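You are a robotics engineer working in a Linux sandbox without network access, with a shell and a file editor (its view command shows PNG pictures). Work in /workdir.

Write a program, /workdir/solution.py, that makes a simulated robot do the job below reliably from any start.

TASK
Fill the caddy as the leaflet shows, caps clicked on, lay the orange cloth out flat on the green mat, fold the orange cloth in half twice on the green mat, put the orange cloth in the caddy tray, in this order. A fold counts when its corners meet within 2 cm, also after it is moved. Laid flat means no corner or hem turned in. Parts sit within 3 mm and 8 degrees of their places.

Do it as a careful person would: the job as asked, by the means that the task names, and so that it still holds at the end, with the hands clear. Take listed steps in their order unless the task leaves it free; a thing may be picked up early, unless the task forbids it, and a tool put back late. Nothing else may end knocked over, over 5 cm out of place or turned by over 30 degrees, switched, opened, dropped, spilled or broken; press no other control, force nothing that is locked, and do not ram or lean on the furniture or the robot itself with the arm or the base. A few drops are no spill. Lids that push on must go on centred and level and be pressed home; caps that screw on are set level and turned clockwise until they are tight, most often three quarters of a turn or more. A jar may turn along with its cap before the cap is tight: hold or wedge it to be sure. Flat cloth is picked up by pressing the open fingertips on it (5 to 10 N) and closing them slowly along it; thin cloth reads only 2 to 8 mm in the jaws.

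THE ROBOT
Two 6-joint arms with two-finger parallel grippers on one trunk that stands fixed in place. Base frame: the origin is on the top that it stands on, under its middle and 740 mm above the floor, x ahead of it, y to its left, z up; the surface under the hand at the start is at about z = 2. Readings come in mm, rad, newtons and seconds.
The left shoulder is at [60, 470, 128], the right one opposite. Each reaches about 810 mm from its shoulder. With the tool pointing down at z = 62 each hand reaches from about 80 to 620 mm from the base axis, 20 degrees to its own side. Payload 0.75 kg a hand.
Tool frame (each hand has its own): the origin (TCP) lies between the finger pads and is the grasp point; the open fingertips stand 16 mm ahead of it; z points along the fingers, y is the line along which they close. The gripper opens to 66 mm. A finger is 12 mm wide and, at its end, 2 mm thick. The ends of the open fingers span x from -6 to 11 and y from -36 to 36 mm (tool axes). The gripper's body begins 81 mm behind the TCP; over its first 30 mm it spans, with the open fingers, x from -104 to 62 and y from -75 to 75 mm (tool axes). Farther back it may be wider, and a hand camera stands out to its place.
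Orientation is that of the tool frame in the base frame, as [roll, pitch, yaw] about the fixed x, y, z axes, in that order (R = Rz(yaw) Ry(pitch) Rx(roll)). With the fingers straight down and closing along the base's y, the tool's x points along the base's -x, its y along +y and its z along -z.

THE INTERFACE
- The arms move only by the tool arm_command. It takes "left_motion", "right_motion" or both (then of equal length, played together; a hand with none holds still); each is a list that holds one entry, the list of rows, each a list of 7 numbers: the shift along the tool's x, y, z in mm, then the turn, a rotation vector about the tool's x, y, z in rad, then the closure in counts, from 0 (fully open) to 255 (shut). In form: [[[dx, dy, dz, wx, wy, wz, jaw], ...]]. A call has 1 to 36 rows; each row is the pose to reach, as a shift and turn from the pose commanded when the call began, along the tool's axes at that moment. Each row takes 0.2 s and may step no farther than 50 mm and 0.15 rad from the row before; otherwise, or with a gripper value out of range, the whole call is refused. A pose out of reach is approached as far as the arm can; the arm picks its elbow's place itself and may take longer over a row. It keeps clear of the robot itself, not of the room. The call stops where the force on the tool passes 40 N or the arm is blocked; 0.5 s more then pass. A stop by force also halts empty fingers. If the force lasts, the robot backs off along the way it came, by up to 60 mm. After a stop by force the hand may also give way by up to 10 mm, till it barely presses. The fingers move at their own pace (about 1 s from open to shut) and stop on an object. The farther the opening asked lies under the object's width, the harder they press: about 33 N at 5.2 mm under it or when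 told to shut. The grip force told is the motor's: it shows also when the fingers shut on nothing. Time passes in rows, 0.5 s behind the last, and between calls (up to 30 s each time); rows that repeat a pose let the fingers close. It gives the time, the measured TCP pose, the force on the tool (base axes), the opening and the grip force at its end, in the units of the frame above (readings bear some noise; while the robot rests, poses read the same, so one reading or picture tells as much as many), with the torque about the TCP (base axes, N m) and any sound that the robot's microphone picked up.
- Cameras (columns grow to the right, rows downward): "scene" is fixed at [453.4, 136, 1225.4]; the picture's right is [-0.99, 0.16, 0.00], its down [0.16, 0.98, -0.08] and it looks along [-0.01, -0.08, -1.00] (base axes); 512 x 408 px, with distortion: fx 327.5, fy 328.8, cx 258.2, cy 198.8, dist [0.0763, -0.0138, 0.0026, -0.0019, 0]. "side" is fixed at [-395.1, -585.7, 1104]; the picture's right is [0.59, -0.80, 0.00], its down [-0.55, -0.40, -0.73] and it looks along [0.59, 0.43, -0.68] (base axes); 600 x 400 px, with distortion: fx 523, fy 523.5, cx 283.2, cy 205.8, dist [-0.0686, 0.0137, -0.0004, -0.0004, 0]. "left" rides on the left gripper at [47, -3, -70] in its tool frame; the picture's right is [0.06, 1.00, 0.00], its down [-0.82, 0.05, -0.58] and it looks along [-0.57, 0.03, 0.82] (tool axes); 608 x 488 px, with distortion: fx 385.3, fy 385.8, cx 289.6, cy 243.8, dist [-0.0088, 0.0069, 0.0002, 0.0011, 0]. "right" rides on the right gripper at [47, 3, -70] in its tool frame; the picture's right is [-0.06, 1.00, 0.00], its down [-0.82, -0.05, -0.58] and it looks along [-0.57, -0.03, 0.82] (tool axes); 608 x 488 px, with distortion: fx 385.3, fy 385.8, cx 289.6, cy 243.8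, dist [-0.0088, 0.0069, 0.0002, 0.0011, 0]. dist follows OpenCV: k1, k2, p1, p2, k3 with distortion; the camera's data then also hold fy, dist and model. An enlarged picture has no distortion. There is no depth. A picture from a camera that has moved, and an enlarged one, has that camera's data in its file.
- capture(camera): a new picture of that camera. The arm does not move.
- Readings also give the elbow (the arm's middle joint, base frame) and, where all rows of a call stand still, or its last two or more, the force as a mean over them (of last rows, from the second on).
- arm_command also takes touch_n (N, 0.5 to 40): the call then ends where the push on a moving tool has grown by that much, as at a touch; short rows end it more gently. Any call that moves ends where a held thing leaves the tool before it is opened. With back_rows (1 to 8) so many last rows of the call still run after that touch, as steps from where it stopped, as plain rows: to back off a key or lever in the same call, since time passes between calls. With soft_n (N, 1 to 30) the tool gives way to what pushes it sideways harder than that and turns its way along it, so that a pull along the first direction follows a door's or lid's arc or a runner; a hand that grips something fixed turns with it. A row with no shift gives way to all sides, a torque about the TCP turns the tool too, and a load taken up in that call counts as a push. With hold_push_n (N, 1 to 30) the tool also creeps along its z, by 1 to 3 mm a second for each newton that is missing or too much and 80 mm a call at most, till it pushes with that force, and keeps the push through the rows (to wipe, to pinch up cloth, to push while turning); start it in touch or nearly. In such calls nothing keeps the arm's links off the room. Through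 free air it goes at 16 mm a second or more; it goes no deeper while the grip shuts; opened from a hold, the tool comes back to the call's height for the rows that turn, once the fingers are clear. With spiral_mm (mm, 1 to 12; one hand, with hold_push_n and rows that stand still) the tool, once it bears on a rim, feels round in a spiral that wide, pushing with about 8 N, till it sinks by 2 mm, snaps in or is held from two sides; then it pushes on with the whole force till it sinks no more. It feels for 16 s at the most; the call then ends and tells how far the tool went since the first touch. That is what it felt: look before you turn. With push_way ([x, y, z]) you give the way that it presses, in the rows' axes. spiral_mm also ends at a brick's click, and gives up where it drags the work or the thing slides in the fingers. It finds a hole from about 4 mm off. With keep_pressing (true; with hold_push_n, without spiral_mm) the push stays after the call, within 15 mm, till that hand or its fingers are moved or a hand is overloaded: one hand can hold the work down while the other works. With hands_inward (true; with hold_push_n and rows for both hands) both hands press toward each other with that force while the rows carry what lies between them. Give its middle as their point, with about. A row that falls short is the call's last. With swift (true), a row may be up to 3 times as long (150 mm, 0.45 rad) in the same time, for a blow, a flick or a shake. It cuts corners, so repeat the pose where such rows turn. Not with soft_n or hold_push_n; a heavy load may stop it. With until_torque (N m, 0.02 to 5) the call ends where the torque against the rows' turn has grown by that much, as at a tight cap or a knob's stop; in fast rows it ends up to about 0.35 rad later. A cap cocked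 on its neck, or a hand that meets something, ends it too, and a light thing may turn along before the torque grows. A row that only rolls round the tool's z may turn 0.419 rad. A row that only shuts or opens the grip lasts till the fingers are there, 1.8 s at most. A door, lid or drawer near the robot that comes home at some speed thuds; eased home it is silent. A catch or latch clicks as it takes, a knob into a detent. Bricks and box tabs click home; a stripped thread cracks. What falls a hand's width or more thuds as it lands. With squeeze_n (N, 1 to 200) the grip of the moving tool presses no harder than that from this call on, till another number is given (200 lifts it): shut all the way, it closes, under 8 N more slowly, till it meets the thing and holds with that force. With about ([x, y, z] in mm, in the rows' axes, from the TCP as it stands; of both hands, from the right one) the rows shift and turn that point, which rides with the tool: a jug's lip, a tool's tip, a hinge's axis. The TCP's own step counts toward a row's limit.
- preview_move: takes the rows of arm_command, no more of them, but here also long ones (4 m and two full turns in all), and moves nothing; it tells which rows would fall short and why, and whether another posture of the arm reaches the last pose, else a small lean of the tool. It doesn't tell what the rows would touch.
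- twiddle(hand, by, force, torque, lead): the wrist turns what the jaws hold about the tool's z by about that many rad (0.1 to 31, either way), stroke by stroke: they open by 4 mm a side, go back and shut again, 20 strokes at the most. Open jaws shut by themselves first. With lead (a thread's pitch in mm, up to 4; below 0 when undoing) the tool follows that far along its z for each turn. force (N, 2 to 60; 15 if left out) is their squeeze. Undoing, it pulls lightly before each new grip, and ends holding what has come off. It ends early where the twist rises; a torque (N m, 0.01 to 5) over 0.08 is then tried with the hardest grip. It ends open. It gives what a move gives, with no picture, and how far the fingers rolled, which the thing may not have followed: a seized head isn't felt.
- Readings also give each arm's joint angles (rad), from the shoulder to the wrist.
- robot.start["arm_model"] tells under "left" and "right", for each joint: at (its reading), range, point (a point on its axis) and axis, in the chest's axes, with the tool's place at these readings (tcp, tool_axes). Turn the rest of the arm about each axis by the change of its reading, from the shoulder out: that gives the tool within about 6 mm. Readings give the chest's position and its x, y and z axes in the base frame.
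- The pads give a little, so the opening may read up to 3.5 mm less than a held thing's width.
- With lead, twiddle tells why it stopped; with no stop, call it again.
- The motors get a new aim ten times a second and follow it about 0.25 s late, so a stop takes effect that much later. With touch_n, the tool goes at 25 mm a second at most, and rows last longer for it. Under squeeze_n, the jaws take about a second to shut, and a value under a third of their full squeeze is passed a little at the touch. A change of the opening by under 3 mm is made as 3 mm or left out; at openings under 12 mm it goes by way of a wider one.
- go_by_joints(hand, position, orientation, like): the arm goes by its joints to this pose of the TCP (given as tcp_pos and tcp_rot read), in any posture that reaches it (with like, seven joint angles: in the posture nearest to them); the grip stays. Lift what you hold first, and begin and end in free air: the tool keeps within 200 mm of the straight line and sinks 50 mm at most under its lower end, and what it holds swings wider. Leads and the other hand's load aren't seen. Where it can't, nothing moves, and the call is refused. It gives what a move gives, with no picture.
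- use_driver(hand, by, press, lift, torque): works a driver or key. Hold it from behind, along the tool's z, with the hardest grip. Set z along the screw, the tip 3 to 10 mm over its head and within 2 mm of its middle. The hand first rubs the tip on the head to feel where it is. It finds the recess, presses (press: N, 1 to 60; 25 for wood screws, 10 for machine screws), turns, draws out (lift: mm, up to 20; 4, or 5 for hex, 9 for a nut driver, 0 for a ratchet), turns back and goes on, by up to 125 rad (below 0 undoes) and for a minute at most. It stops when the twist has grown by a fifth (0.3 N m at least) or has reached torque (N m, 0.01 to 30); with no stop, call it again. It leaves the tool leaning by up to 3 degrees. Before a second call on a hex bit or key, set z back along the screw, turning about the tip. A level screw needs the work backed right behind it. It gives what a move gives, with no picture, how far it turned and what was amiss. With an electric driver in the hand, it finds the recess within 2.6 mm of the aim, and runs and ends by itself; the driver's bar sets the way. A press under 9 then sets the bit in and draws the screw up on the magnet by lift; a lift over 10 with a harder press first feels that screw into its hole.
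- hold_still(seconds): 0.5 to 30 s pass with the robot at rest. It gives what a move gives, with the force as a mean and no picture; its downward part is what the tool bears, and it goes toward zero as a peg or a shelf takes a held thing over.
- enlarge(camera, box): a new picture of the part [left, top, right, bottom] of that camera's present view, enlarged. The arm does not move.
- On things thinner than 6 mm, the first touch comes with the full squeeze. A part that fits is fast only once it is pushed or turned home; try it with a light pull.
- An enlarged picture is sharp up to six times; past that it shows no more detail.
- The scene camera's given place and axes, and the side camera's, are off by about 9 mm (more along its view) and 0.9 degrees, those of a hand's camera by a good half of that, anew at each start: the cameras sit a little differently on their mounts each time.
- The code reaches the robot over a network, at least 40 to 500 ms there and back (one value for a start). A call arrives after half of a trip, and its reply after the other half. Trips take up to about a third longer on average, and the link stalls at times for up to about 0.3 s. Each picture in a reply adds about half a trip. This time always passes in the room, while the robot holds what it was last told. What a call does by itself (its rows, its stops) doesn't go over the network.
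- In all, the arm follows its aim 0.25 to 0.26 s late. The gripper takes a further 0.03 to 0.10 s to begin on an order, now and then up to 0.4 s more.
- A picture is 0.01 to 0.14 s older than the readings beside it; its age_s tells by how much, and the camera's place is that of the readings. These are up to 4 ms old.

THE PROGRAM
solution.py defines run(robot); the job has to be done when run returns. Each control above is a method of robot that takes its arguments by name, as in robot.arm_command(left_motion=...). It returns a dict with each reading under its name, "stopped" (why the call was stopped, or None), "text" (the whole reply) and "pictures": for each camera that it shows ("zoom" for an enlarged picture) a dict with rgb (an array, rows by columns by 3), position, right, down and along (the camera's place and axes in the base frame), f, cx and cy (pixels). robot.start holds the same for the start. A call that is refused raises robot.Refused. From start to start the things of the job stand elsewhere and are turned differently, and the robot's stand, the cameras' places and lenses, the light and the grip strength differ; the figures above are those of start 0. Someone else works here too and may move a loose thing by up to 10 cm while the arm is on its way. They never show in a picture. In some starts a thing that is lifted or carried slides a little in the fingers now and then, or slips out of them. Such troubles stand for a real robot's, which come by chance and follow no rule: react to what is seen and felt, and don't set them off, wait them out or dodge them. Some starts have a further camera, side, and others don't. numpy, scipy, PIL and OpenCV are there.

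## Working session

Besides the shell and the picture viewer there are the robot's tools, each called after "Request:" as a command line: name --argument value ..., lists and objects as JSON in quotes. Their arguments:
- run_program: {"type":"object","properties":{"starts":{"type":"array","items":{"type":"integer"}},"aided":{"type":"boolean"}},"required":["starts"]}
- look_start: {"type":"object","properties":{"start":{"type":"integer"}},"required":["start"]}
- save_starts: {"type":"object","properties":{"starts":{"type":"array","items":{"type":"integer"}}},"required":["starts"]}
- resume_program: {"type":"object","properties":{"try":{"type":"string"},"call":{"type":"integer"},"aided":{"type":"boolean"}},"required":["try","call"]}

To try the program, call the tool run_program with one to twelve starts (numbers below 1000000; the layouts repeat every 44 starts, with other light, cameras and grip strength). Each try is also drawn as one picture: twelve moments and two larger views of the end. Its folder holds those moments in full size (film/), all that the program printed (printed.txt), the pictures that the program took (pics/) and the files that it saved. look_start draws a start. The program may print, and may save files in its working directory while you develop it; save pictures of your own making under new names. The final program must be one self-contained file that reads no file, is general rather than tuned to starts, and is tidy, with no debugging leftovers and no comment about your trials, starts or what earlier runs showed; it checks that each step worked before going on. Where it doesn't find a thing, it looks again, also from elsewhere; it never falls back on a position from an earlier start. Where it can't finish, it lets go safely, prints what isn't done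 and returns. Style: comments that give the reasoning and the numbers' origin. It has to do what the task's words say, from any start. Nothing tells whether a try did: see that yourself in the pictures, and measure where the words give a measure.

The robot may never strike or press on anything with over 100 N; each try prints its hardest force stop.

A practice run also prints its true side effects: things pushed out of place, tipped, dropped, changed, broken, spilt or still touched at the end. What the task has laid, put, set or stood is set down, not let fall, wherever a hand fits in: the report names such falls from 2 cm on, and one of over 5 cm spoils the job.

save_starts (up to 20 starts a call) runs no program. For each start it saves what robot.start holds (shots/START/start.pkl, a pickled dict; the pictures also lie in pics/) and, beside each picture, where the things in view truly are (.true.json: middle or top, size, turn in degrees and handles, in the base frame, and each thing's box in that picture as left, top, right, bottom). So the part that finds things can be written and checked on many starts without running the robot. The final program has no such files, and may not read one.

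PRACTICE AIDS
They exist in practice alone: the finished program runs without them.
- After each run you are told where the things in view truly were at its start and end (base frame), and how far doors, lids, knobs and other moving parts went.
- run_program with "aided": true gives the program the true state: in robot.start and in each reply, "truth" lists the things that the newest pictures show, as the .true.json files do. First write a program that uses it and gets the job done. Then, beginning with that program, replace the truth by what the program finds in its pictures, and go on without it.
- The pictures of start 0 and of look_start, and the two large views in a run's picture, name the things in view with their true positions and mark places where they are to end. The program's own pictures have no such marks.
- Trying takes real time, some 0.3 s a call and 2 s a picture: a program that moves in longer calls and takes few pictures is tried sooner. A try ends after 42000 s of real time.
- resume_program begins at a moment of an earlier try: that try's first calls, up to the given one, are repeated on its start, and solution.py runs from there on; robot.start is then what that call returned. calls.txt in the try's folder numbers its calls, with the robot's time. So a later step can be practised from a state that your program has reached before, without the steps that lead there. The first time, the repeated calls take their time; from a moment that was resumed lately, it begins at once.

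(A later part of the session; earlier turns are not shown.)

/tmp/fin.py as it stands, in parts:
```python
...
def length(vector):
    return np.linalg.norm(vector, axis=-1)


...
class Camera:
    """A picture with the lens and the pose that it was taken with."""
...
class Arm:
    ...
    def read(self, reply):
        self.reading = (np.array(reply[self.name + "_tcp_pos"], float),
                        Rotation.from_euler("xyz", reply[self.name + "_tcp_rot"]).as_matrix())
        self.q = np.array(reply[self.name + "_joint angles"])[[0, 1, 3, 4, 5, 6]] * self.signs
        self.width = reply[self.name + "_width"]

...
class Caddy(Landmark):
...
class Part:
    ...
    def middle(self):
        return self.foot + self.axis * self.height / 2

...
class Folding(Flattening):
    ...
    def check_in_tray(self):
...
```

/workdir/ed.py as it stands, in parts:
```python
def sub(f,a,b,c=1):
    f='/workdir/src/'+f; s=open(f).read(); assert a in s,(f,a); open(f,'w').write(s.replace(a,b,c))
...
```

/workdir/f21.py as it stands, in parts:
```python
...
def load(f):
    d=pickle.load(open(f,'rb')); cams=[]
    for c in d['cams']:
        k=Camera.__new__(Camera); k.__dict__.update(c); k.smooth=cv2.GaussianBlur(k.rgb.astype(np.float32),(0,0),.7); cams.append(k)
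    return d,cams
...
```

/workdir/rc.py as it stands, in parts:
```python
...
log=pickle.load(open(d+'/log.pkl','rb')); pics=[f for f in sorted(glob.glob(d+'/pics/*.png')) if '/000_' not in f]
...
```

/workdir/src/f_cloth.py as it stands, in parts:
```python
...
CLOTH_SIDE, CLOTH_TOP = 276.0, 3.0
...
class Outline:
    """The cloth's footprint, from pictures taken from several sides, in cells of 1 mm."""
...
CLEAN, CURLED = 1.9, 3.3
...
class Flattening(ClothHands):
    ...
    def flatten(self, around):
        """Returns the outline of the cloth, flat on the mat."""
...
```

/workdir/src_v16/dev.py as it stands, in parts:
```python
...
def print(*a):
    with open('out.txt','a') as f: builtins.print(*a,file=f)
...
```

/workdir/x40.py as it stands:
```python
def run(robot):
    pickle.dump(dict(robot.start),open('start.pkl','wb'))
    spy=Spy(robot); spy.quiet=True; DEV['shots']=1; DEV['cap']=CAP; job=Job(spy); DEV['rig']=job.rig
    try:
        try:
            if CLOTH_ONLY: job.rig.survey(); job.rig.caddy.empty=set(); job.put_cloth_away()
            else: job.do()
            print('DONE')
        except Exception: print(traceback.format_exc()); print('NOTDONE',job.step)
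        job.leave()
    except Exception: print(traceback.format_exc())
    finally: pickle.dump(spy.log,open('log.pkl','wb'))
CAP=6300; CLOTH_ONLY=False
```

View /workdir/v/a.png

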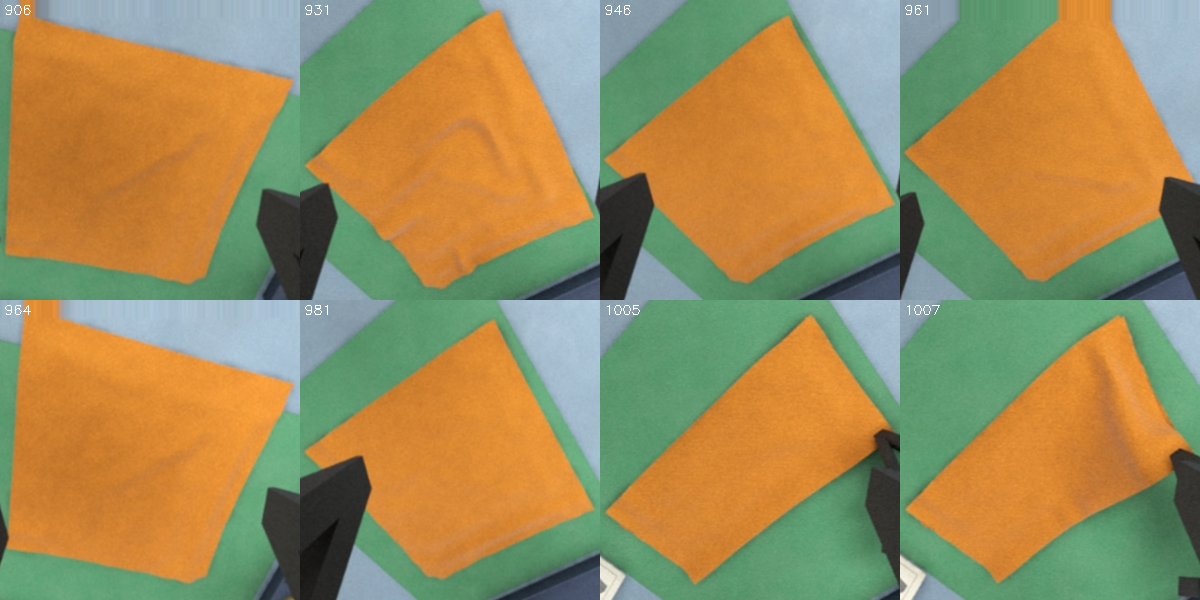

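```bash
cd /workdir && grep -n "TIME_LIMIT" src/*.py | head -20 && ls | head -100
```

```text
src/c_rig.py:15:TIME_LIMIT, REAL_TIME_LIMIT = 5000.0, 18000.0
src/c_rig.py:40:        return max(self.time / TIME_LIMIT, (time.monotonic() - self.began) / REAL_TIME_LIMIT)
an1.py
base.py
cache_o.pkl
cal.pkl
cal2.pkl
cl.py
col.py
cz.py
cz2.py
dry.py
dry10.py
dry11.py
dry12.py
dry2.py
dry3.py
dry4.py
dry5.py
dry6.py
dry7.py
dry8.py
dry9.py
e1.py
e2.py
e3.py
ed.py
f10.pkl
f10.py
f11.py
f12.pkl
f12.py
f13.py
f14.py
f15.py
f16.py
f17.py
f18.py
f19.py
f2.py
f20.py
f21.py
f22.py
f23.py
f24.py
f25.py
f26.py
f3.py
f4.py
f5.py
f6.py
f7.py
f8.pkl
f8.py
f9.py
f_cloth_old.py
f_cloth_v2.py
f_cloth_v3.py
f_cloth_v5.py
f_cloth_v6.py
f_cloth_v7.py
f_cloth_v8.py
f_cloth_v9.py
final.py
fit0.py
fit1.py
fit2.py
fit3.py
fit4.py
fit5.py
fit6.py
fl.py
fq.py
fs.py
fw.py
g_fold_v2.py
g_fold_v8.py
kl.py
last.sh
lay.py
lay2.py
lay3.py
mk.sh
mont.py
off.py
p13.py
p14.py
pairs.py
pc.py
pics
pl2.py
pl3.py
plan.py
pm.py
pq.py
pr2.py
prof.py
ps.py
ps2.py
pv.py
pw.py
```

```bash
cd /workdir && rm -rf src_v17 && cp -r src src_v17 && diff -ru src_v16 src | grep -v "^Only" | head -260
```

```text
diff -ru src_v16/f_cloth.py src/f_cloth.py
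--- src_v16/f_cloth.py	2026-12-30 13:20:52.658402665 +0000
+++ src/f_cloth.py	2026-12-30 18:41:11.271616538 +0000
@@ -709,11 +709,16 @@
                 # A low wrinkle that three strokes have left in a hem is put up with.
                 if not blunt and self.in_place(outline, CLOTH_SIDE - (9 if strokes < 3 else 16)):
                     return outline
-                if rubs >= RUBS and len(blunt) == 1 and self.in_place(outline, CLOTH_SIDE - 22):
+                # A tip that no rubbing frees may come free when the cloth is laid anew, if there is time for that.
+                hopeless = rubs >= RUBS and len(blunt) == 1 and self.in_place(outline, CLOTH_SIDE - 22)
+                if hopeless and self.rig.time_spent() > 0.55:
                     print("The tip of one corner of the cloth stays turned in.")
                     return outline
                 stuck, drawn, self.busy = drawn & jammed, set(), True
-                if stuck and share > 0.92 and rubs < RUBS:
+                if hopeless:
+                    strokes = rubs = lays = 0
+                    self.open_up(outline)
+                elif stuck and share > 0.92 and rubs < RUBS:
                     strokes, rubs = 0, rubs + 1
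                     self.note("rub %d" % min(stuck), outline)
                     self.rub_out(outline, min(stuck), 34 + 8 * ((rubs - 1) % 3))
diff -ru src_v16/g_fold.py src/g_fold.py
--- src_v16/g_fold.py	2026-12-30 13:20:52.658353585 +0000
+++ src/g_fold.py	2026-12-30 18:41:11.271400328 +0000
@@ -161,8 +161,8 @@
         corner_start, flat = self.take_corners(near_corner, along)
         overhang, span = (tip_of(right) - near_corner) @ along, length(tip_of(left) - tip_of(right))
         # The hem is taut between the hands, so the rest of its length hangs out beyond the right one.
-        # The upper half is left some 10 mm long, since carrying draws it back by as much.
-        corner_end = at_height(far_corner - (overhang + 2) * along + np.clip(115 - span, 22, 44) * inward, 15)
+        # The upper half is left some 12 mm long, since towing draws the slack out of the lower one.
+        corner_end = at_height(far_corner - (overhang - 1) * along + np.clip(115 - span, 22, 44) * inward, 15)
         fold_end = at_height(far_fold - 15 * along - 17 * inward, 20)
         paths = {left: [], right: []}
         for share in np.linspace(0, 1, 11)[1:]:
@@ -270,15 +270,19 @@
     def top_hem_lag(outline, corner, tail, inward):
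         """How far behind the open end the top layer's hem seems to lie, near the corner.
 
-        Seen from that end, a hem has a dark gap under it; one that stands up seems to lie farther back.
+        Seen from that end, a hem has a dark line under it; one that stands up seems to lie farther back.
         """
         camera = max(outline.cameras, key=lambda camera: unit(camera.position - corner) @ tail)
         back, aside = np.meshgrid(np.arange(-14, 46, 0.5), np.arange(4, 45, 0.5), indexing="ij")
         pixels = camera.project(at_height(corner, 7) - back[..., None] * tail + aside[..., None] * inward)
         red, cloth = sample(camera.smooth[..., 0], pixels), sample(cloth_and_table(camera)[0].astype(np.float32), pixels) > 0.5
-        # A gap is up to 12 mm wide, at least 6 mm long, and an eighth darker than the cloth on both its sides.
-        dark = (red < 0.88 * cv2.morphologyEx(red, cv2.MORPH_CLOSE, np.ones((25, 1)))) & (distance_transform_edt(cloth) > 3)
-        return 0.5 * (np.nonzero(dark.sum(1) >= 12)[0].max(initial=0) - np.median(np.argmax(cloth, 0)))
+        # Under a hem that lies flat, the line is only some 4 % darker than the cloth 3 mm to either side.
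+        # The weave's own pattern averages out to 1 % along straight lines, which are tried at several slopes.
+        shade = (1 - red / cv2.morphologyEx(red, cv2.MORPH_CLOSE, np.ones((13, 1)))) * (distance_transform_edt(cloth) > 3)
+        rows, columns = np.indices(shade.shape)
+        lines = np.max([map_coordinates(shade, [rows + slope * columns, columns], order=1).mean(1)
+                        for slope in np.arange(-0.25, 0.16, 0.025)], 0)
+        return 0.5 * (np.nonzero(lines > 0.028)[0].max(initial=0) - np.median(np.argmax(cloth, 0)))
 
     def check_in_tray(self):
         caddy = self.rig.caddy
@@ -292,7 +296,9 @@
             raise Setback("the cloth lies over the tray's rim")
         tail, inward, _ = axes.T
         corner = outline.squared(tail, -inward)
-        lag = self.top_hem_lag(outline, corner, tail, inward)
-        self.note("lag %.0f" % lag)
-        if lag > MEETING:
+        # Corners that are curled up, or have slid apart sideways, leave the outline's corner blunt.
+        if length(outline.rim - corner).min() > 8.5:
+            raise Setback("the corners do not lie on each other")
+        # At the camera's slant, the top layer's height adds some 5 mm to its lag.
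+        if self.top_hem_lag(outline, corner, tail, inward) > MEETING + 5:
             raise Setback("the top layer's corner does not meet the others")
diff -ru src_v16/h_main.py src/h_main.py
--- src_v16/h_main.py	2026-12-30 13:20:52.658522335 +0000
+++ src/h_main.py	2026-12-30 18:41:11.271748749 +0000
@@ -37,8 +37,8 @@
                 self.step = 4
             except Setback as setback:
                 cloth.note("setback %s" % setback)
-                # Laying it out takes about a tenth of the time, and is not begun only to be broken off.
-                if self.rig.time_spent() > 0.89:
+                # A new attempt is not begun only to be broken off.
+                if self.rig.time_spent() > 0.8:
                     raise
                 print("The cloth has to be laid out again: %s." % setback)
 
```

```bash
cd /workdir && cat src/h_main.py | head -170; cat rc.py | head -50; cat dry10.py | head -70; cat mk.sh; nproc
```

```text
# ---------------------------------------------------------------------------
# The job.
# ---------------------------------------------------------------------------


class Job:
    STEPS = ["fill the caddy", "lay the cloth out flat", "fold it in half twice", "put it in the tray"]

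    def __init__(self, robot):
        self.rig = Rig(robot)
        self.parts, self.cloth, self.step = CaddyWork(self.rig), None, 0

    def do(self):
        self.rig.survey()
        self.parts.fill()
        self.rig.go_home(self.rig.arms)
        self.put_cloth_away()

    def put_cloth_away(self):
        """A cloth that is badly folded, or comes apart on its way, is laid out flat again."""
        cloth = self.cloth = Folding(self.rig)
        around = cloth.mat.world([0, -330, 0])
        while self.step < len(self.STEPS):
            self.step = 1
            outline = cloth.flatten(around)
            cloth.note("flat", outline)
            try:
                self.step, around = 2, cloth.middle
                outline = cloth.fold_twice(outline)
                self.step = 3
                self.parts.look_for_caddy()
                cloth.carry(outline)
                self.parts.look_for_caddy()
                cloth.check_in_tray()
                self.step = 4
            except Setback as setback:
                cloth.note("setback %s" % setback)
                # A new attempt is not begun only to be broken off.
                if self.rig.time_spent() > 0.8:
                    raise
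                print("The cloth has to be laid out again: %s." % setback)

    def leave(self):
        """Sets down what the hands still hold, and takes them clear of everything."""
        for _ in range(3):
            try:
                if self.parts.load:
                    self.parts.recover()
                if self.cloth:
                    self.cloth.let_go()
                else:
                    self.rig.go_home(self.rig.arms)
                return
            except Trouble as trouble:
                print("The hands are not yet clear: %s." % trouble)


def run(robot):
    job = Job(robot)
    try:
        job.do()
        print("The job is done.")
    except Exception as trouble:  # Whatever went wrong, the hands still have to let go.
        print("Not done: %s (%s)." % (", ".join(job.STEPS[job.step:]), trouble))
    job.leave()
"""rc.py RUNDIR: feeds a try's logged replies, without truth, to the clean build"""
import sys,os,pickle,glob,json,cv2,traceback
d='/workdir/runs/'+sys.argv[1]; G={}; exec(compile(open('/tmp/fin.py').read(),'fin.py','exec'),G)
log=pickle.load(open(d+'/log.pkl','rb')); pics=[f for f in sorted(glob.glob(d+'/pics/*.png')) if '/000_' not in f]
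class End(BaseException): pass
class Fake:
    start=pickle.load(open(d+'/start.pkl','rb')); start.pop('truth',0); Refused=KeyError; i=0; p=0
    def __getattr__(s,k):
        def g(**kw):
            while s.i<len(log) and log[s.i]['call']!=k and log[s.i]['call']=='capture': s.i+=1; s.p+=1
            if s.i>=len(log) or log[s.i]['call']!=k: raise End((s.i,len(log),k,[f.name for f in traceback.extract_stack()][2:]))
            r=dict(log[s.i]); r.pop('truth',0); s.i+=1
            if k in('capture','enlarge'):
                f=pics[s.p]; s.p+=1; j=json.load(open(f[:-3]+'json')); j['rgb']=cv2.imread(f)[...,::-1].copy(); r['pictures']={kw['camera']:j}
            return r
        return g
try: G['run'](Fake())
except End as e: print('end',e)
exec(open('/workdir/dry4.py').read().split("if len(sys.argv)==1")[0])
Folding.trim=lambda *a:None; G['holds']=lambda a:a.jaw==255
def sg(self,orders,_=0):
    self.rig.move({a:[p] for a,(p,j) in orders.items()})
    for a,(p,j) in orders.items(): a.jaw=j
Folding.shift_and_grip=sg
W=[2.]
Arm.width=property(lambda s:W[0],lambda s,v:None)
def note(s,tag,o=None,pair=()):
    S['tag']=tag[:12]
    if tag=='laid': S['poly']=rect(s.middle,X,280,144)
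    if tag.startswith('lifted'): W[0]=S['w2']
    if tag.startswith(('nearly','over')): print('  ',tag)
ClothHands.note=note; ClothHands.shot=lambda s,t,*a:note(s,t)
for my in (-40,-140):
  for dx,dy,a,w2 in ((20,32,0,2.),(8,20,.08,2.),(8,20,-.08,2.),(-14,-32,0,2.)):
    rig,w=make(my); print(my,dx,dy,a); W[0]=2.; S['w2']=w2
    S['poly']=rect(w.spot+dx*X+dy*Y,level(a),276,276); S['C']=S['poly'][:120:30]; o=w.look(w.spot)
    def f():
        o2=w.fold_first(o); w.fold_second(o2)
    attempt('fold',f); rig.left.jaw=rig.right.jaw=0
    S['poly']=rect(w.middle+69*X,level(a/3),140,140); o=w.look(w.middle)
    attempt('carry',lambda:w.carry(o))
#!/bin/bash
# usage: mk.sh xN.py  -> solution.py (dev build)
cat src/[a-z]_*.py src/dev.py src/devc.py src/devk.py "$@" > solution.py && python3 -c "import ast;ast.parse(open('solution.py').read())"
2
```

```bash
cd /workdir && sed -n 8,45p src/c_rig.py && sed -i 's/TIME_LIMIT, REAL_TIME_LIMIT = 5000.0, 18000.0/TIME_LIMIT, REAL_TIME_LIMIT = 5000.0, 35000.0/' src/c_rig.py && cat final.py | head -50 && python3 final.py /tmp/fin.py | head; python3 -m pyflakes /tmp/fin.py 2>&1 | head; (timeout 100 python3 rc.py 063_start50 2>&1 | head -10)
```

```text
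SHUT, FULL_WIDTH = 255, 66.0
# Views of a point from which an arm's errors can be told apart, as
# (heading away from the arm's own, lean, spin, distance).
CALIBRATION_VIEWS = [(0, 0.0, 0, 400), (0.45, 0.35, 0.3, 280), (0, 0.0, 0.9, 260), (0, 0.55, 0, 270),
                     (-0.45, 0.3, -0.3, 250), (0, 0.0, -0.9, 260)]
# The job takes about 700 s on the robot's clock when nothing goes wrong, and seven times as long in
# real time.  Both are bounded, so that the hands are clear before a try is cut off at 42000 s.
TIME_LIMIT, REAL_TIME_LIMIT = 5000.0, 18000.0


def jaw_for(width):
    return int(round(np.clip(SHUT * (1 - width / FULL_WIDTH), 0, SHUT)))


def jaw_steps(arm, count):
    """Even steps to the opening asked for.  Under 12 mm the gripper follows no small steps, so that part is one."""
    jaws = np.linspace(jaw_for(arm.width), arm.jaw, count + 1)[1:]
    return np.where(jaws > jaw_for(13), max(arm.jaw, jaw_for(13)), jaws)


class Rig:
    def __init__(self, robot):
        self.robot = robot
        self.left, self.right = Arm("left", robot.start), Arm("right", robot.start)
        self.arms = (self.left, self.right)
        self.fixed_cameras = [name for name in ("scene", "side") if name in robot.start["pictures"]]
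        self.caddy = self.mat = self.landmarks = None
        self.surveyed, self.heard = False, []
        self.time, self.began = 0.0, time.monotonic()

    def time_spent(self):
        """The share of the time allowed that has gone."""
        return max(self.time / TIME_LIMIT, (time.monotonic() - self.began) / REAL_TIME_LIMIT)

    def rows_for(self, arm, poses):
        """What the joints have to read at each of these true poses."""
        plan = [arm.joints_for(pose, 0.08) for pose in poses]
        if any(q is None for q in plan):
"""clean build: final.py [out]"""
import re,glob,sys,ast
s=''.join(open(f).read() for f in sorted(glob.glob('/workdir/src/[a-z]_*.py')))
s=re.sub(r'    def note\(self, \*a\):\n        pass\n\n','',s)
s=''.join(l for l in s.splitlines(True) if not re.match(r'\s*(self|cloth)\.(note|shot|debug)\b',l))
ast.parse(s); assert not re.search(r'\.(note|shot|debug)\b',s)
open(sys.argv[1] if len(sys.argv)>1 else '/workdir/solution.py','w').write(s); print(len(s.splitlines()),'lines')
2849 lines
python3.13: No module named pyflakes
end (441, 477, 'arm_command', ['do', 'put_cloth_away', 'fold_twice', 'fold_second', 'trim', 'send', 'g'])
```

```bash
cd /workdir && cat q10.py | head -50; cat q1.py | head -50; sed -n 262,310p src/g_fold.py; for r in runs/067_start205 runs/067_start208 runs/067_start209; do tail -1 $r/calls.txt | cut -c1-150; done; ls -ld --time-style=full-iso runs/03[6-9]* runs/04[0-6]* | cut -c30-120 | head -40
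```

```text
from q5 import *
import types
res=[]
for d in D:
    o=Outline(cams_of(d),d['around'],150); f=Folding.__new__(Folding); f.look=lambda a:o
    c=Caddy(np.array([*(o.middle[:2]+[31,0]),0])); f.rig=types.SimpleNamespace(caddy=c); C=d['C']
    try: f.check_in_tray(); r='ok'
    except Setback as s: r=str(s)[4:12]
    res.append((length(C[:,None]-C).max() if C is not None else 99,r))
print(' '.join('%.0f:%s'%r for r in sorted(res)))
# helpers for clean runs
import sys,glob,json,cv2,numpy as np,os
def pics(run):
    out=[]
    for f in sorted(glob.glob(f'/workdir/runs/{run}/pics/*.png'),key=lambda f:int(os.path.basename(f).split('_')[0])):
        n,c=os.path.basename(f)[:-4].split('_')[:2]
        if int(n)==0 or c not in('left','right'): continue
        j=json.load(open(f[:-3]+'json')); p=np.array(j['position']); a=np.array(j['along']); out.append((int(n),c,f,p,p-a*p[2]/a[2],j))
    return out
def crop(f,size=320,pad=14,txt=''):
    im=cv2.imread(f); g=im.astype(float)
    m=((g[...,2]>1.3*g[...,1])&(g[...,1]>1.3*g[...,0])&(g[...,2]>70)).astype(np.uint8); n,l,st,_=cv2.connectedComponentsWithStats(m)
    if n<2: return np.zeros((size,size,3),np.uint8),0
    x,y,w,h,A=st[1+np.argmax(st[1:,4])]; S=max(w,h)+pad
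    cr=cv2.resize(cv2.getRectSubPix(im,(int(S),int(S)),(x+w/2,y+h/2)),(size,size),interpolation=cv2.INTER_CUBIC if S<size else cv2.INTER_AREA)
    cv2.putText(cr,txt,(4,14),0,.45,(255,255,255),1); return cr,A
def sheet(ims,cols):
    while len(ims)%cols: ims.append(ims[0]*0)
    cv2.imwrite('/workdir/v/a.png',np.vstack([np.hstack(ims[i:i+cols]) for i in range(0,len(ims),cols)]))
if __name__=='__main__':
    ims=[]
    for s in range(200,212):
        P=pics(f'067_start{s}')
        for a,b in zip(P,P[1:]):
            if a[1]=='left' and b[1]=='right' and b[0]==a[0]+1 and b[4][1]>90 and b[0]>330:
                c,A=crop(b[2],300,txt=f'{s}:{b[0]}')
                if A>5000: ims.append(c); print(s,b[0],b[3].round(),b[4].round(),A)
    sheet(ims,5)
        self.trim([arm], 4)
        self.shot("in", arm)
        rig.stay({arm: jaw_for(30)}, rows=3)
        rig.move({arm: [raised(path[-1], 40), raised(path[-1], 130)]}, speed=80, free=False)
        self.shot("off", arm)
        rig.fix_aim(arm)

    @staticmethod
    def top_hem_lag(outline, corner, tail, inward):
        """How far behind the open end the top layer's hem seems to lie, near the corner.

        Seen from that end, a hem has a dark line under it; one that stands up seems to lie farther back.
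        """
        camera = max(outline.cameras, key=lambda camera: unit(camera.position - corner) @ tail)
        back, aside = np.meshgrid(np.arange(-14, 46, 0.5), np.arange(4, 45, 0.5), indexing="ij")
        pixels = camera.project(at_height(corner, 7) - back[..., None] * tail + aside[..., None] * inward)
        red, cloth = sample(camera.smooth[..., 0], pixels), sample(cloth_and_table(camera)[0].astype(np.float32), pixels) > 0.5
        # Under a hem that lies flat, the line is only some 4 % darker than the cloth 3 mm to either side.
        # The weave's own pattern averages out to 1 % along straight lines, which are tried at several slopes.
        shade = (1 - red / cv2.morphologyEx(red, cv2.MORPH_CLOSE, np.ones((13, 1)))) * (distance_transform_edt(cloth) > 3)
        rows, columns = np.indices(shade.shape)
        lines = np.max([map_coordinates(shade, [rows + slope * columns, columns], order=1).mean(1)
                        for slope in np.arange(-0.25, 0.16, 0.025)], 0)
        return 0.5 * (np.nonzero(lines > 0.028)[0].max(initial=0) - np.median(np.argmax(cloth, 0)))

    def check_in_tray(self):
        caddy = self.rig.caddy
        outline = self.look(caddy.world(TRAY_MIDDLE))
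        self.check_folded(outline, CLOTH_SIDE / 2 + 4, 14, 0.925, -Y)
        axes, size = outline.box(-Y)
        # The two loops add 6 mm to the sides, and a half that has slid by 2 cm adds at least as much again.
        if size.sum() > CLOTH_SIDE + 12:
            raise Setback("the layers of the cloth have slid on each other")
        if np.abs(caddy.own(outline.rim) - TRAY_MIDDLE)[:, :2].max() > TRAY_HALF + 12:
            raise Setback("the cloth lies over the tray's rim")
        tail, inward, _ = axes.T
        corner = outline.squared(tail, -inward)
        # Corners that are curled up, or have slid apart sideways, leave the outline's corner blunt.
        if length(outline.rim - corner).min() > 8.5:
            raise Setback("the corners do not lie on each other")
        # At the camera's slant, the top layer's height adds some 5 mm to its lag.
        if self.top_hem_lag(outline, corner, tail, inward) > MEETING + 5:
            raise Setback("the top layer's corner does not meet the others")
704 1120.2 s arm_command
582 897.0 s arm_command
464 680.1 s arm_command
 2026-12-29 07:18:19.155626595 +0000 runs/036_start12
 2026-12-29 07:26:54.671648339 +0000 runs/036_start14
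 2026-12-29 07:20:23.679631847 +0000 runs/036_start15
 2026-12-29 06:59:21.267578601 +0000 runs/036_start17
 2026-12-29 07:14:12.191616178 +0000 runs/036_start18
 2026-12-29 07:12:14.035611195 +0000 runs/036_start19
 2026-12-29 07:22:50.655638046 +0000 runs/036_start20
 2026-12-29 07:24:24.795642017 +0000 runs/036_start22
 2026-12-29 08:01:49.107736678 +0000 runs/037_start4
 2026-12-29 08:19:09.119780544 +0000 runs/038_start4
 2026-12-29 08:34:04.831818324 +0000 runs/039_start4
 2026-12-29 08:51:05.987861395 +0000 runs/040_start4
 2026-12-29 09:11:56.635914145 +0000 runs/041_start4
 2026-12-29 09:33:11.247967906 +0000 runs/042_start4
 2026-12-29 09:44:13.155995824 +0000 runs/043_start0
 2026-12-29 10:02:38.856042461 +0000 runs/044_start4
 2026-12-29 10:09:54.876060851 +0000 runs/045_start4
 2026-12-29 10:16:12.376076774 +0000 runs/046_start4
```

```bash
cd /workdir && cp solution.py /tmp/keep_v16.py && cmp solution.py sol_v16.py; ./mk.sh x40.py && (timeout 150 python3 dry10.py 2>&1 | grep -v "^   " | head -40); cp sol_v16.py solution.py
```

```text
-40 20 32 0
  HANDS fold 9
-40 8 20 0.08
-40 8 20 -0.08
-40 -14 -32 0
-140 20 32 0
-140 8 20 0.08
-140 8 20 -0.08
-140 -14 -32 0
  WARN fold left [ 205. -114.   47.] elbow 0.42 pitch 1.51 step 0.16 gap 159
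  WARN fold left [ 205. -114.   21.] elbow 0.46 pitch 1.51 step 0.04 gap 144
```

```bash
cd /workdir && sed -n 672,765p src/f_cloth.py; cat > /tmp/names.py <<'E'
import symtable,builtins,sys,ast,re
s=open(sys.argv[1]).read(); G={}; exec(compile(s,'f','exec'),G)
def walk(t):
    for y in t.get_symbols():
        if y.is_global() and y.is_referenced() and y.get_name() not in G and not hasattr(builtins,y.get_name()): print('undefined',t.get_name(),y.get_name())
    for c in t.get_children(): walk(c)
walk(symtable.symtable(s,'f','exec'))
for n in ast.walk(ast.parse(s)):
    if isinstance(n,(ast.FunctionDef,ast.ClassDef)) and len(re.findall(r'\b'+n.name+r'\b',s))<2 and not n.name.startswith('__'): print('unused',n.name)
for k in G:
    if not k.startswith('__') and len(re.findall(r'\b'+k+r'\b',s))<2: print('unused global',k)
E
python3 /tmp/names.py /tmp/fin.py | head -20; grep -n -i -E "open\(|pickle|truth|imwrite|debug|trial|earlier run|start [0-9]|runs? show|TODO" /tmp/fin.py | head -20; grep -n "time_spent" /tmp/fin.py | head
```

```text
        spots = needed(next(({arm: (start, first), other: (pin, second)}
                             for first, second in itertools.product(self.wipings(arm, start, reach * out), self.wipings(other, pin, out))
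                             if apart(tip_pose(start, first), tip_pose(pin, second))), None))
        self.hover({hand: self.eased(hand, tip + 80 * Z, axes) for hand, (tip, axes) in spots.items()})
        self.touch({other: spots[other]}, 0, 8)
        self.rig.stay({other: SHUT}, rows=6, keep_pressing=True, hold_push_n=22, push_way=(other.sinking_way() @ other.aim[1]).tolist())
        self.touch({arm: spots[arm]}, 0, 5)
        self.note("rubbing %s" % tip_of(arm).round())
        self.slide({arm: (reach * out, SHUT)}, 5)
        self.note("rubbed %s" % tip_of(arm).round())
        for hand in spots:
            self.lift([hand], 110)

    def in_place(self, outline, shortest):
        """Whether the corners are in their places on the mat, with the whole cloth between them."""
        corners = outline.corners(X)
        off = np.abs(self.mat.own(corners) - self.mat.own(self.spot))[:, :2] - CLOTH_SIDE / 2
        return (outline.area > 0.96 * CLOTH_SIDE ** 2 and length(corners - np.roll(corners, 1, 0)).min() > shortest
                and np.all(np.abs(off) < [20, 32]) and np.all(np.abs(self.mat.own(corners)[:, :2]) < MAT_HALF))

    def flatten(self, around):
        """Returns the outline of the cloth, flat on the mat."""
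        strokes = rubs = lays = sign = 0
        drawn = set()  # the blunt corners that the last stroke, at the other end, should have unrolled
        while self.rig.time_spent() < 1:
            try:
                if self.busy:
                    self.let_go()
                outline = self.find(around)
                around, share, corners = outline.middle, outline.area / CLOTH_SIDE ** 2, outline.corners(X)
                sides = length(corners - np.roll(corners, 1, 0))
                flaws = np.array([Vertex(outline.rim, corner).flaw for corner in corners])
                # Beside a hem that stays short, even a small flaw is a pleat that is jammed.
                pleated = (np.minimum(sides, np.roll(sides, -1)) < CLOTH_SIDE - 16) & (flaws > CLEAN) & (strokes + rubs > 2)
                jammed = set(np.nonzero(pleated | (flaws > CURLED))[0])
                blunt = jammed if strokes + rubs > 1 else set(np.nonzero(flaws > CLEAN)[0])
                self.note("square %.3f sides %s flaws %s off %s" % (share, sides.round(), flaws.round(1), (around - self.spot)[:2].round()))
                # A low wrinkle that three strokes have left in a hem is put up with.
                if not blunt and self.in_place(outline, CLOTH_SIDE - (9 if strokes < 3 else 16)):
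                    return outline
                # A tip that no rubbing frees may come free when the cloth is laid anew, if there is time for that.
                hopeless = rubs >= RUBS and len(blunt) == 1 and self.in_place(outline, CLOTH_SIDE - 22)
                if hopeless and self.rig.time_spent() > 0.55:
                    print("The tip of one corner of the cloth stays turned in.")
                    return outline
                stuck, drawn, self.busy = drawn & jammed, set(), True
                if hopeless:
                    strokes = rubs = lays = 0
                    self.open_up(outline)
                elif stuck and share > 0.92 and rubs < RUBS:
                    strokes, rubs = 0, rubs + 1
                    self.note("rub %d" % min(stuck), outline)
                    self.rub_out(outline, min(stuck), 34 + 8 * ((rubs - 1) % 3))
                elif (share > (0.82 if sides[1::2].mean() > 243 else 0.89) and length(around - self.spot) < 90
                      and strokes < (6 if share > 0.95 else 4)):
                    # The ends take turns, and the first is the one that has farther to go.  A hem
                    # that is turned under at the other end takes twice its width to unroll.
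                    sign = -sign if strokes else np.sign((self.spot - around) @ self.along)
                    strokes, drawn = strokes + 1, blunt & ({2, 3} if sign > 0 else {0, 1})
                    self.note("smooth", outline)
                    self.stroke(outline, sign, np.clip(2 * (CLOTH_SIDE - 4 - sides[::2].mean()), 36 if drawn else 8, 52))
                else:
                    strokes, lays, around = 0, lays + 1, self.spot
                    if lays > 2 or not self.lay_again(outline):
                        lays = 0
                        self.open_up(outline)
                self.busy = False
            except Setback as setback:
                self.note("setback %s" % setback)
                self.busy = True
        raise Trouble("there is no time left to lay the cloth out anew")
undefined top x
undefined top z
undefined top y
704:    def time_spent(self):
2454:        while self.rig.time_spent() < 1:
2471:                if hopeless and self.rig.time_spent() > 0.55:
2823:                if self.rig.time_spent() > 0.8:
```

```bash
cd /workdir && cat q5.py | head -30; cat ed.py | head -20; grep -n "def __init__" -A10 src/f_cloth.py | tail -30; grep -n "for x, y, z\|for x in\|for y in\|for z in" /tmp/fin.py | head; sed -n 1,40p /tmp/fin.py
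```

```text
from f21 import *
def cams_of(d):
    out=[]
    for c in d['cams']:
        k=Camera.__new__(Camera); k.__dict__.update(c); k.smooth=cv2.GaussianBlur(k.rgb.astype(np.float32),(0,0),.7); k.fingers=c.get('fingers',False); out.append(k)
    return out
D=pickle.load(open('tray.pkl','rb'))
if __name__=='__main__':
  rows=[]
  for d in D:
    o=Outline(cams_of(d),d['around'],150); ax,size=o.box(-Y); t,i,_=ax.T; corner=o.squared(t,-i)
    lag=Folding.top_hem_lag(o,corner,t,i); C=d['C']; sp=length(C[:,None]-C).max() if C is not None else 99
    blunt=length(o.rim-corner).min()
    rows.append((sp,'%-14s sp %2.0f lag %3.0f size %3.0f %3.0f sum %3.0f fill %.3f blunt %2.0f'%(d['name'],sp,lag,*size,size.sum(),o.area/size.prod(),blunt)+(' +' if lag<=20 and size.sum()<=288 and o.area>=.925*size.prod() else '')))
  for r in sorted(rows): print(r[1])
def sub(f,a,b,c=1):
    f='/workdir/src/'+f; s=open(f).read(); assert a in s,(f,a); open(f,'w').write(s.replace(a,b,c))
def cut(f,a,b,new):
    f='/workdir/src/'+f; s=open(f).read(); i=s.index(a); j=s.index(b,i) if b else len(s); open(f,'w').write(s[:i]+new+s[j:])
63-        for camera in cameras:
64-            pixels = camera.project(points)
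65-            for cells, mask in zip((covered, bare), cloth_and_table(camera)):
66-                cells |= sample(np.pad(mask, 1).astype(np.float32), pixels + 1) > 0.5
67-        # What stands high seems to lie farther off, so only what no picture shows bare is counted.
68-        self.mask = largest(covered & ~bare & (points[..., 0] < 620))
--
170:    def __init__(self, rig):
171-        self.rig, self.mat = rig, rig.mat
172-        # The cloth is laid out as near to the robot's middle line as the mat allows.
173-        self.spot = self.mat.world([-20, min(-55 - self.mat.place[1], 58), CLOTH_TOP])
174-        self.along, self.left_way = self.mat.axes[:, 0], self.mat.axes[:, 1]
175-        self.tried = []  # where the cloth was held in vain since it was last laid
176-        self.closed = []  # the vertices of a folded cloth at which it has no corner
177-        self.busy = False  # whether the hands may still be at the cloth
178-
179-    def note(self, *a):
180-        pass
--
350:    def __init__(self, hands, arm, anchor, out, yaw, vertex):
351-        self.hands, self.arm, self.anchor, self.out, self.yaw, self.vertex = hands, arm, anchor, out, yaw, vertex
352-        self.beyond, self.planned_only = vertex.place - anchor, True
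353-
354-    def moved(self, anchor, angle=0.0):
355-        other = copy.copy(self)
356-        other.anchor, other.yaw = anchor, self.yaw + angle
357-        other.out, other.beyond = turn(Z * angle) @ self.out, turn(Z * angle) @ self.beyond
358-        return other
359-
360-    def open_pose(self, height=0.0, grounded=True):
905:            poses = [(at_height(place, max(place[2], z)), axes) for z in np.arange(height, 0, -20)]
1111:            for z in np.arange(low + step / 2, high, step) if abs(cosine) < 1 else ():
1209:    shift = max((x * X + y * Y for x in np.arange(-8, 8.1) for y in np.arange(-8, 8.1)), key=contrast)[:2]
1240:                        for y in range(-22, 23, 11)]])
1247:                     for x in np.linspace(-2 - 0.25 * back, 8 + 0.2 * back, 2 + back // 25)
import contextlib
import copy
import itertools
import re
import time

import cv2
import numpy as np
from scipy.ndimage import binary_fill_holes, distance_transform_edt, gaussian_filter1d, map_coordinates
from scipy.optimize import least_squares
from scipy.spatial import cKDTree
from scipy.spatial.transform import Rotation

# ---------------------------------------------------------------------------
# Geometry.  Lengths are mm and angles rad; a pose is (position, axes as columns).
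# ---------------------------------------------------------------------------

X, Y, Z = np.eye(3)


class Trouble(Exception):
    """A step could not be done, and trying on would not help."""


class Setback(Trouble):
    """An attempt went wrong, and another may go better."""


def merit(entry):
    """The key for choosing among tuples that begin with what each is worth."""
    return entry[0]


def turn(vector):
    return cv2.Rodrigues(np.asarray(vector, float))[0]


def turn_of(axes):
    return Rotation.from_matrix(axes).as_rotvec()
```

```bash
cd /workdir && python3 - <<'E'
from ed import *
sub('f_cloth.py','''        self.busy = False  # whether the hands may still be at the cloth
''','''        self.busy = False  # whether the hands may still be at the cloth
        self.tip_turned_in = False  # whether it was last laid out with a tip that would not come free
''')
sub('f_cloth.py','''        drawn = set()  # the blunt corners that the last stroke, at the other end, should have unrolled
''','''        drawn = set()  # the blunt corners that the last stroke, at the other end, should have unrolled
        self.tip_turned_in = False
''')
sub('f_cloth.py','''                    print("The tip of one corner of the cloth stays turned in.")
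''','''                    self.tip_turned_in = True
''')
sub('h_main.py','''        print("The job is done.")
''','''        if job.cloth.tip_turned_in:
            print("Not done: %s (the tip of one corner stayed turned in)." % job.STEPS[1])
        else:
            print("The job is done.")
''')
sub('c_rig.py','''# The job takes about 700 s on the robot's clock when nothing goes wrong, and seven times as long in
# real time.  Both are bounded, so that the hands are clear before a try is cut off at 42000 s.
''','''# One pass through the job has about 700 s of motion; the robot's clock is given room for seven.  Real
# time is bounded too, a sixth short of the 42000 s at which a try is cut off, so that the hands get clear.
''')
E
python3 final.py /tmp/fin.py; python3 /tmp/names.py /tmp/fin.py | head
cat > /tmp/chk.py <<'E'
import pickle,types,cv2,numpy as np
G={}; exec(compile(open('/tmp/fin.py').read(),'fin.py','exec'),G); globals().update({k:v for k,v in G.items() if not k.startswith('__')})
NS=types.SimpleNamespace
# 1. the tray check of the final file on the saved pictures
res=[]
for d in pickle.load(open('/workdir/tray.pkl','rb')):
    cams=[]
    for c in d['cams']:
        k=Camera.__new__(Camera); k.__dict__.update(c); k.smooth=cv2.GaussianBlur(k.rgb.astype(np.float32),(0,0),.7); k.fingers=c.get('fingers',False); cams.append(k)
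    o=Outline(cams,d['around'],150); f=Folding.__new__(Folding); f.look=lambda a:o
    f.rig=NS(caddy=Caddy(np.array([*(o.middle[:2]+[31,0]),0]))); C=d['C']
    try: f.check_in_tray(); r=True
    except Setback: r=False
    res.append((length(C[:,None]-C).max() if C is not None else None,r))
for name,sel in (('<=20',lambda s:s is not None and s<=20),('>20',lambda s:s is not None and s>20),('no truth',lambda s:s is None)):
    r=[b for a,b in res if sel(a)]; print(name,'passed',sum(r),'of',len(r))
# 2. the jammed-tip branches of flatten, early and late
for spent in (0.1,0.7):
    f=Folding.__new__(Folding); log=[]; state={'jam':True}
    sq=np.array([[-138,-138,0],[-138,138,0],[138,138,0],[138,-138,0.]])
    f.rig=NS(time_spent=lambda:spent if len(log)<80 else 2); f.busy=False; f.spot=np.zeros(3); f.along=X
    f.find=lambda a:NS(middle=np.array([1.,0,0]),area=.99*CLOTH_SIDE**2,corners=lambda w:sq,rim=None); f.in_place=lambda o,s:True
    G['Vertex']=lambda rim,c:NS(flaw=CURLED+3 if state['jam'] and c[0]<0 and c[1]<0 else 0)
    f.stroke=lambda *a:log.append('s'); f.rub_out=lambda *a:log.append('r'); f.lay_again=lambda o:log.append('l') or True; f.let_go=lambda:None
    f.open_up=lambda o:(log.append('O'),state.update(jam=False))
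    f.flatten(np.zeros(3)); print(spent,''.join(log),'tip turned in:',f.tip_turned_in)
# 3. the closing words
for tip in (False,True):
    class J(Job):
        def __init__(s,r): s.step=4; s.cloth=NS(tip_turned_in=tip)
        do=leave=lambda s:None
    G['Job']=J; G['run'](None)
E
timeout 200 python3 /tmp/chk.py 2>&1 | tail -12; (timeout 100 python3 rc.py 063_start50 2>&1 | head -5); awk 'length>140' /tmp/fin.py | wc -l
```

```text
2854 lines
undefined top x
undefined top z
undefined top y
<=20 passed 27 of 37
>20 passed 0 of 24
no truth passed 0 of 9
0.1 srsrsrsrsrsrO tip turned in: False
0.7 srsrsrsrsrsr tip turned in: True
The job is done.
Not done: lay the cloth out flat (the tip of one corner stayed turned in).
end (441, 477, 'arm_command', ['do', 'put_cloth_away', 'fold_twice', 'fold_second', 'trim', 'send', 'g'])
5
```

```bash
cd /workdir && python3 final.py && cmp solution.py /tmp/fin.py && cp solution.py sol_v17.py && rm -rf src_v17 && cp -r src src_v17 && python3 -c "import solution; print(solution.run, solution.REAL_TIME_LIMIT)" && grep -n -E "^[A-Z_, ]+ = .*for (x|y|z)|^ +for (x|y|z) in \(" solution.py | head -5; diff sol_v16.py solution.py | grep -c '^[<>]'; for s in $(seq 200 211); do echo "== $s"; sort runs/067_start$s/printed.txt | uniq -c | cut -c1-170 | head -8; done
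```

```text
2854 lines
<function run at 0x7f316b8ba700> 35000.0
51
== 200
      1 Not done: lay the cloth out flat, fold it in half twice, put it in the tray (there is no time left to lay the cloth out anew).
      1 The cloth has to be laid out again: the corners of the second fold do not meet.
      2 The cloth has to be laid out again: the layers of the cloth do not lie on each other.
      1 The cloth has to be laid out again: the pinch did not gather the cloth evenly.
== 201
      1 The job is done.
== 202
      1 The cloth has to be laid out again: the layers of the cloth do not lie on each other.
      1 The cloth has to be laid out again: the top layer's corner does not meet the others.
      1 The job is done.
== 203
      1 The cloth has to be laid out again: the top layer's corner does not meet the others.
      1 The job is done.
== 204
      1 The job is done.
== 205
      1 The job is done.
== 206
      1 The job is done.
== 207
      1 Not done: lay the cloth out flat, fold it in half twice, put it in the tray (there is no time left to lay the cloth out anew).
      1 The cloth has to be laid out again: the corners of the second fold do not meet.
      2 The cloth has to be laid out again: the fingers did not get both corners smoothly.
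      1 The cloth has to be laid out again: the layers of the cloth do not lie on each other.
      2 The cloth has to be laid out again: the pinch did not gather the cloth evenly.
== 208
      1 The job is done.
== 209
      1 The job is done.
== 210
      1 Not done: fold it in half twice, put it in the tray (the fingers did not get both corners smoothly).
      1 The cloth has to be laid out again: the layers of the cloth do not lie on each other.
      1 The cloth has to be laid out again: the pinch did not gather the cloth evenly.
      1 The cloth has to be laid out again: the top layer's corner does not meet the others.
      1 The tip of one corner of the cloth stays turned in.
== 211
      1 The cloth has to be laid out again: the layers of the cloth do not lie on each other.
      1 The job is done.
```

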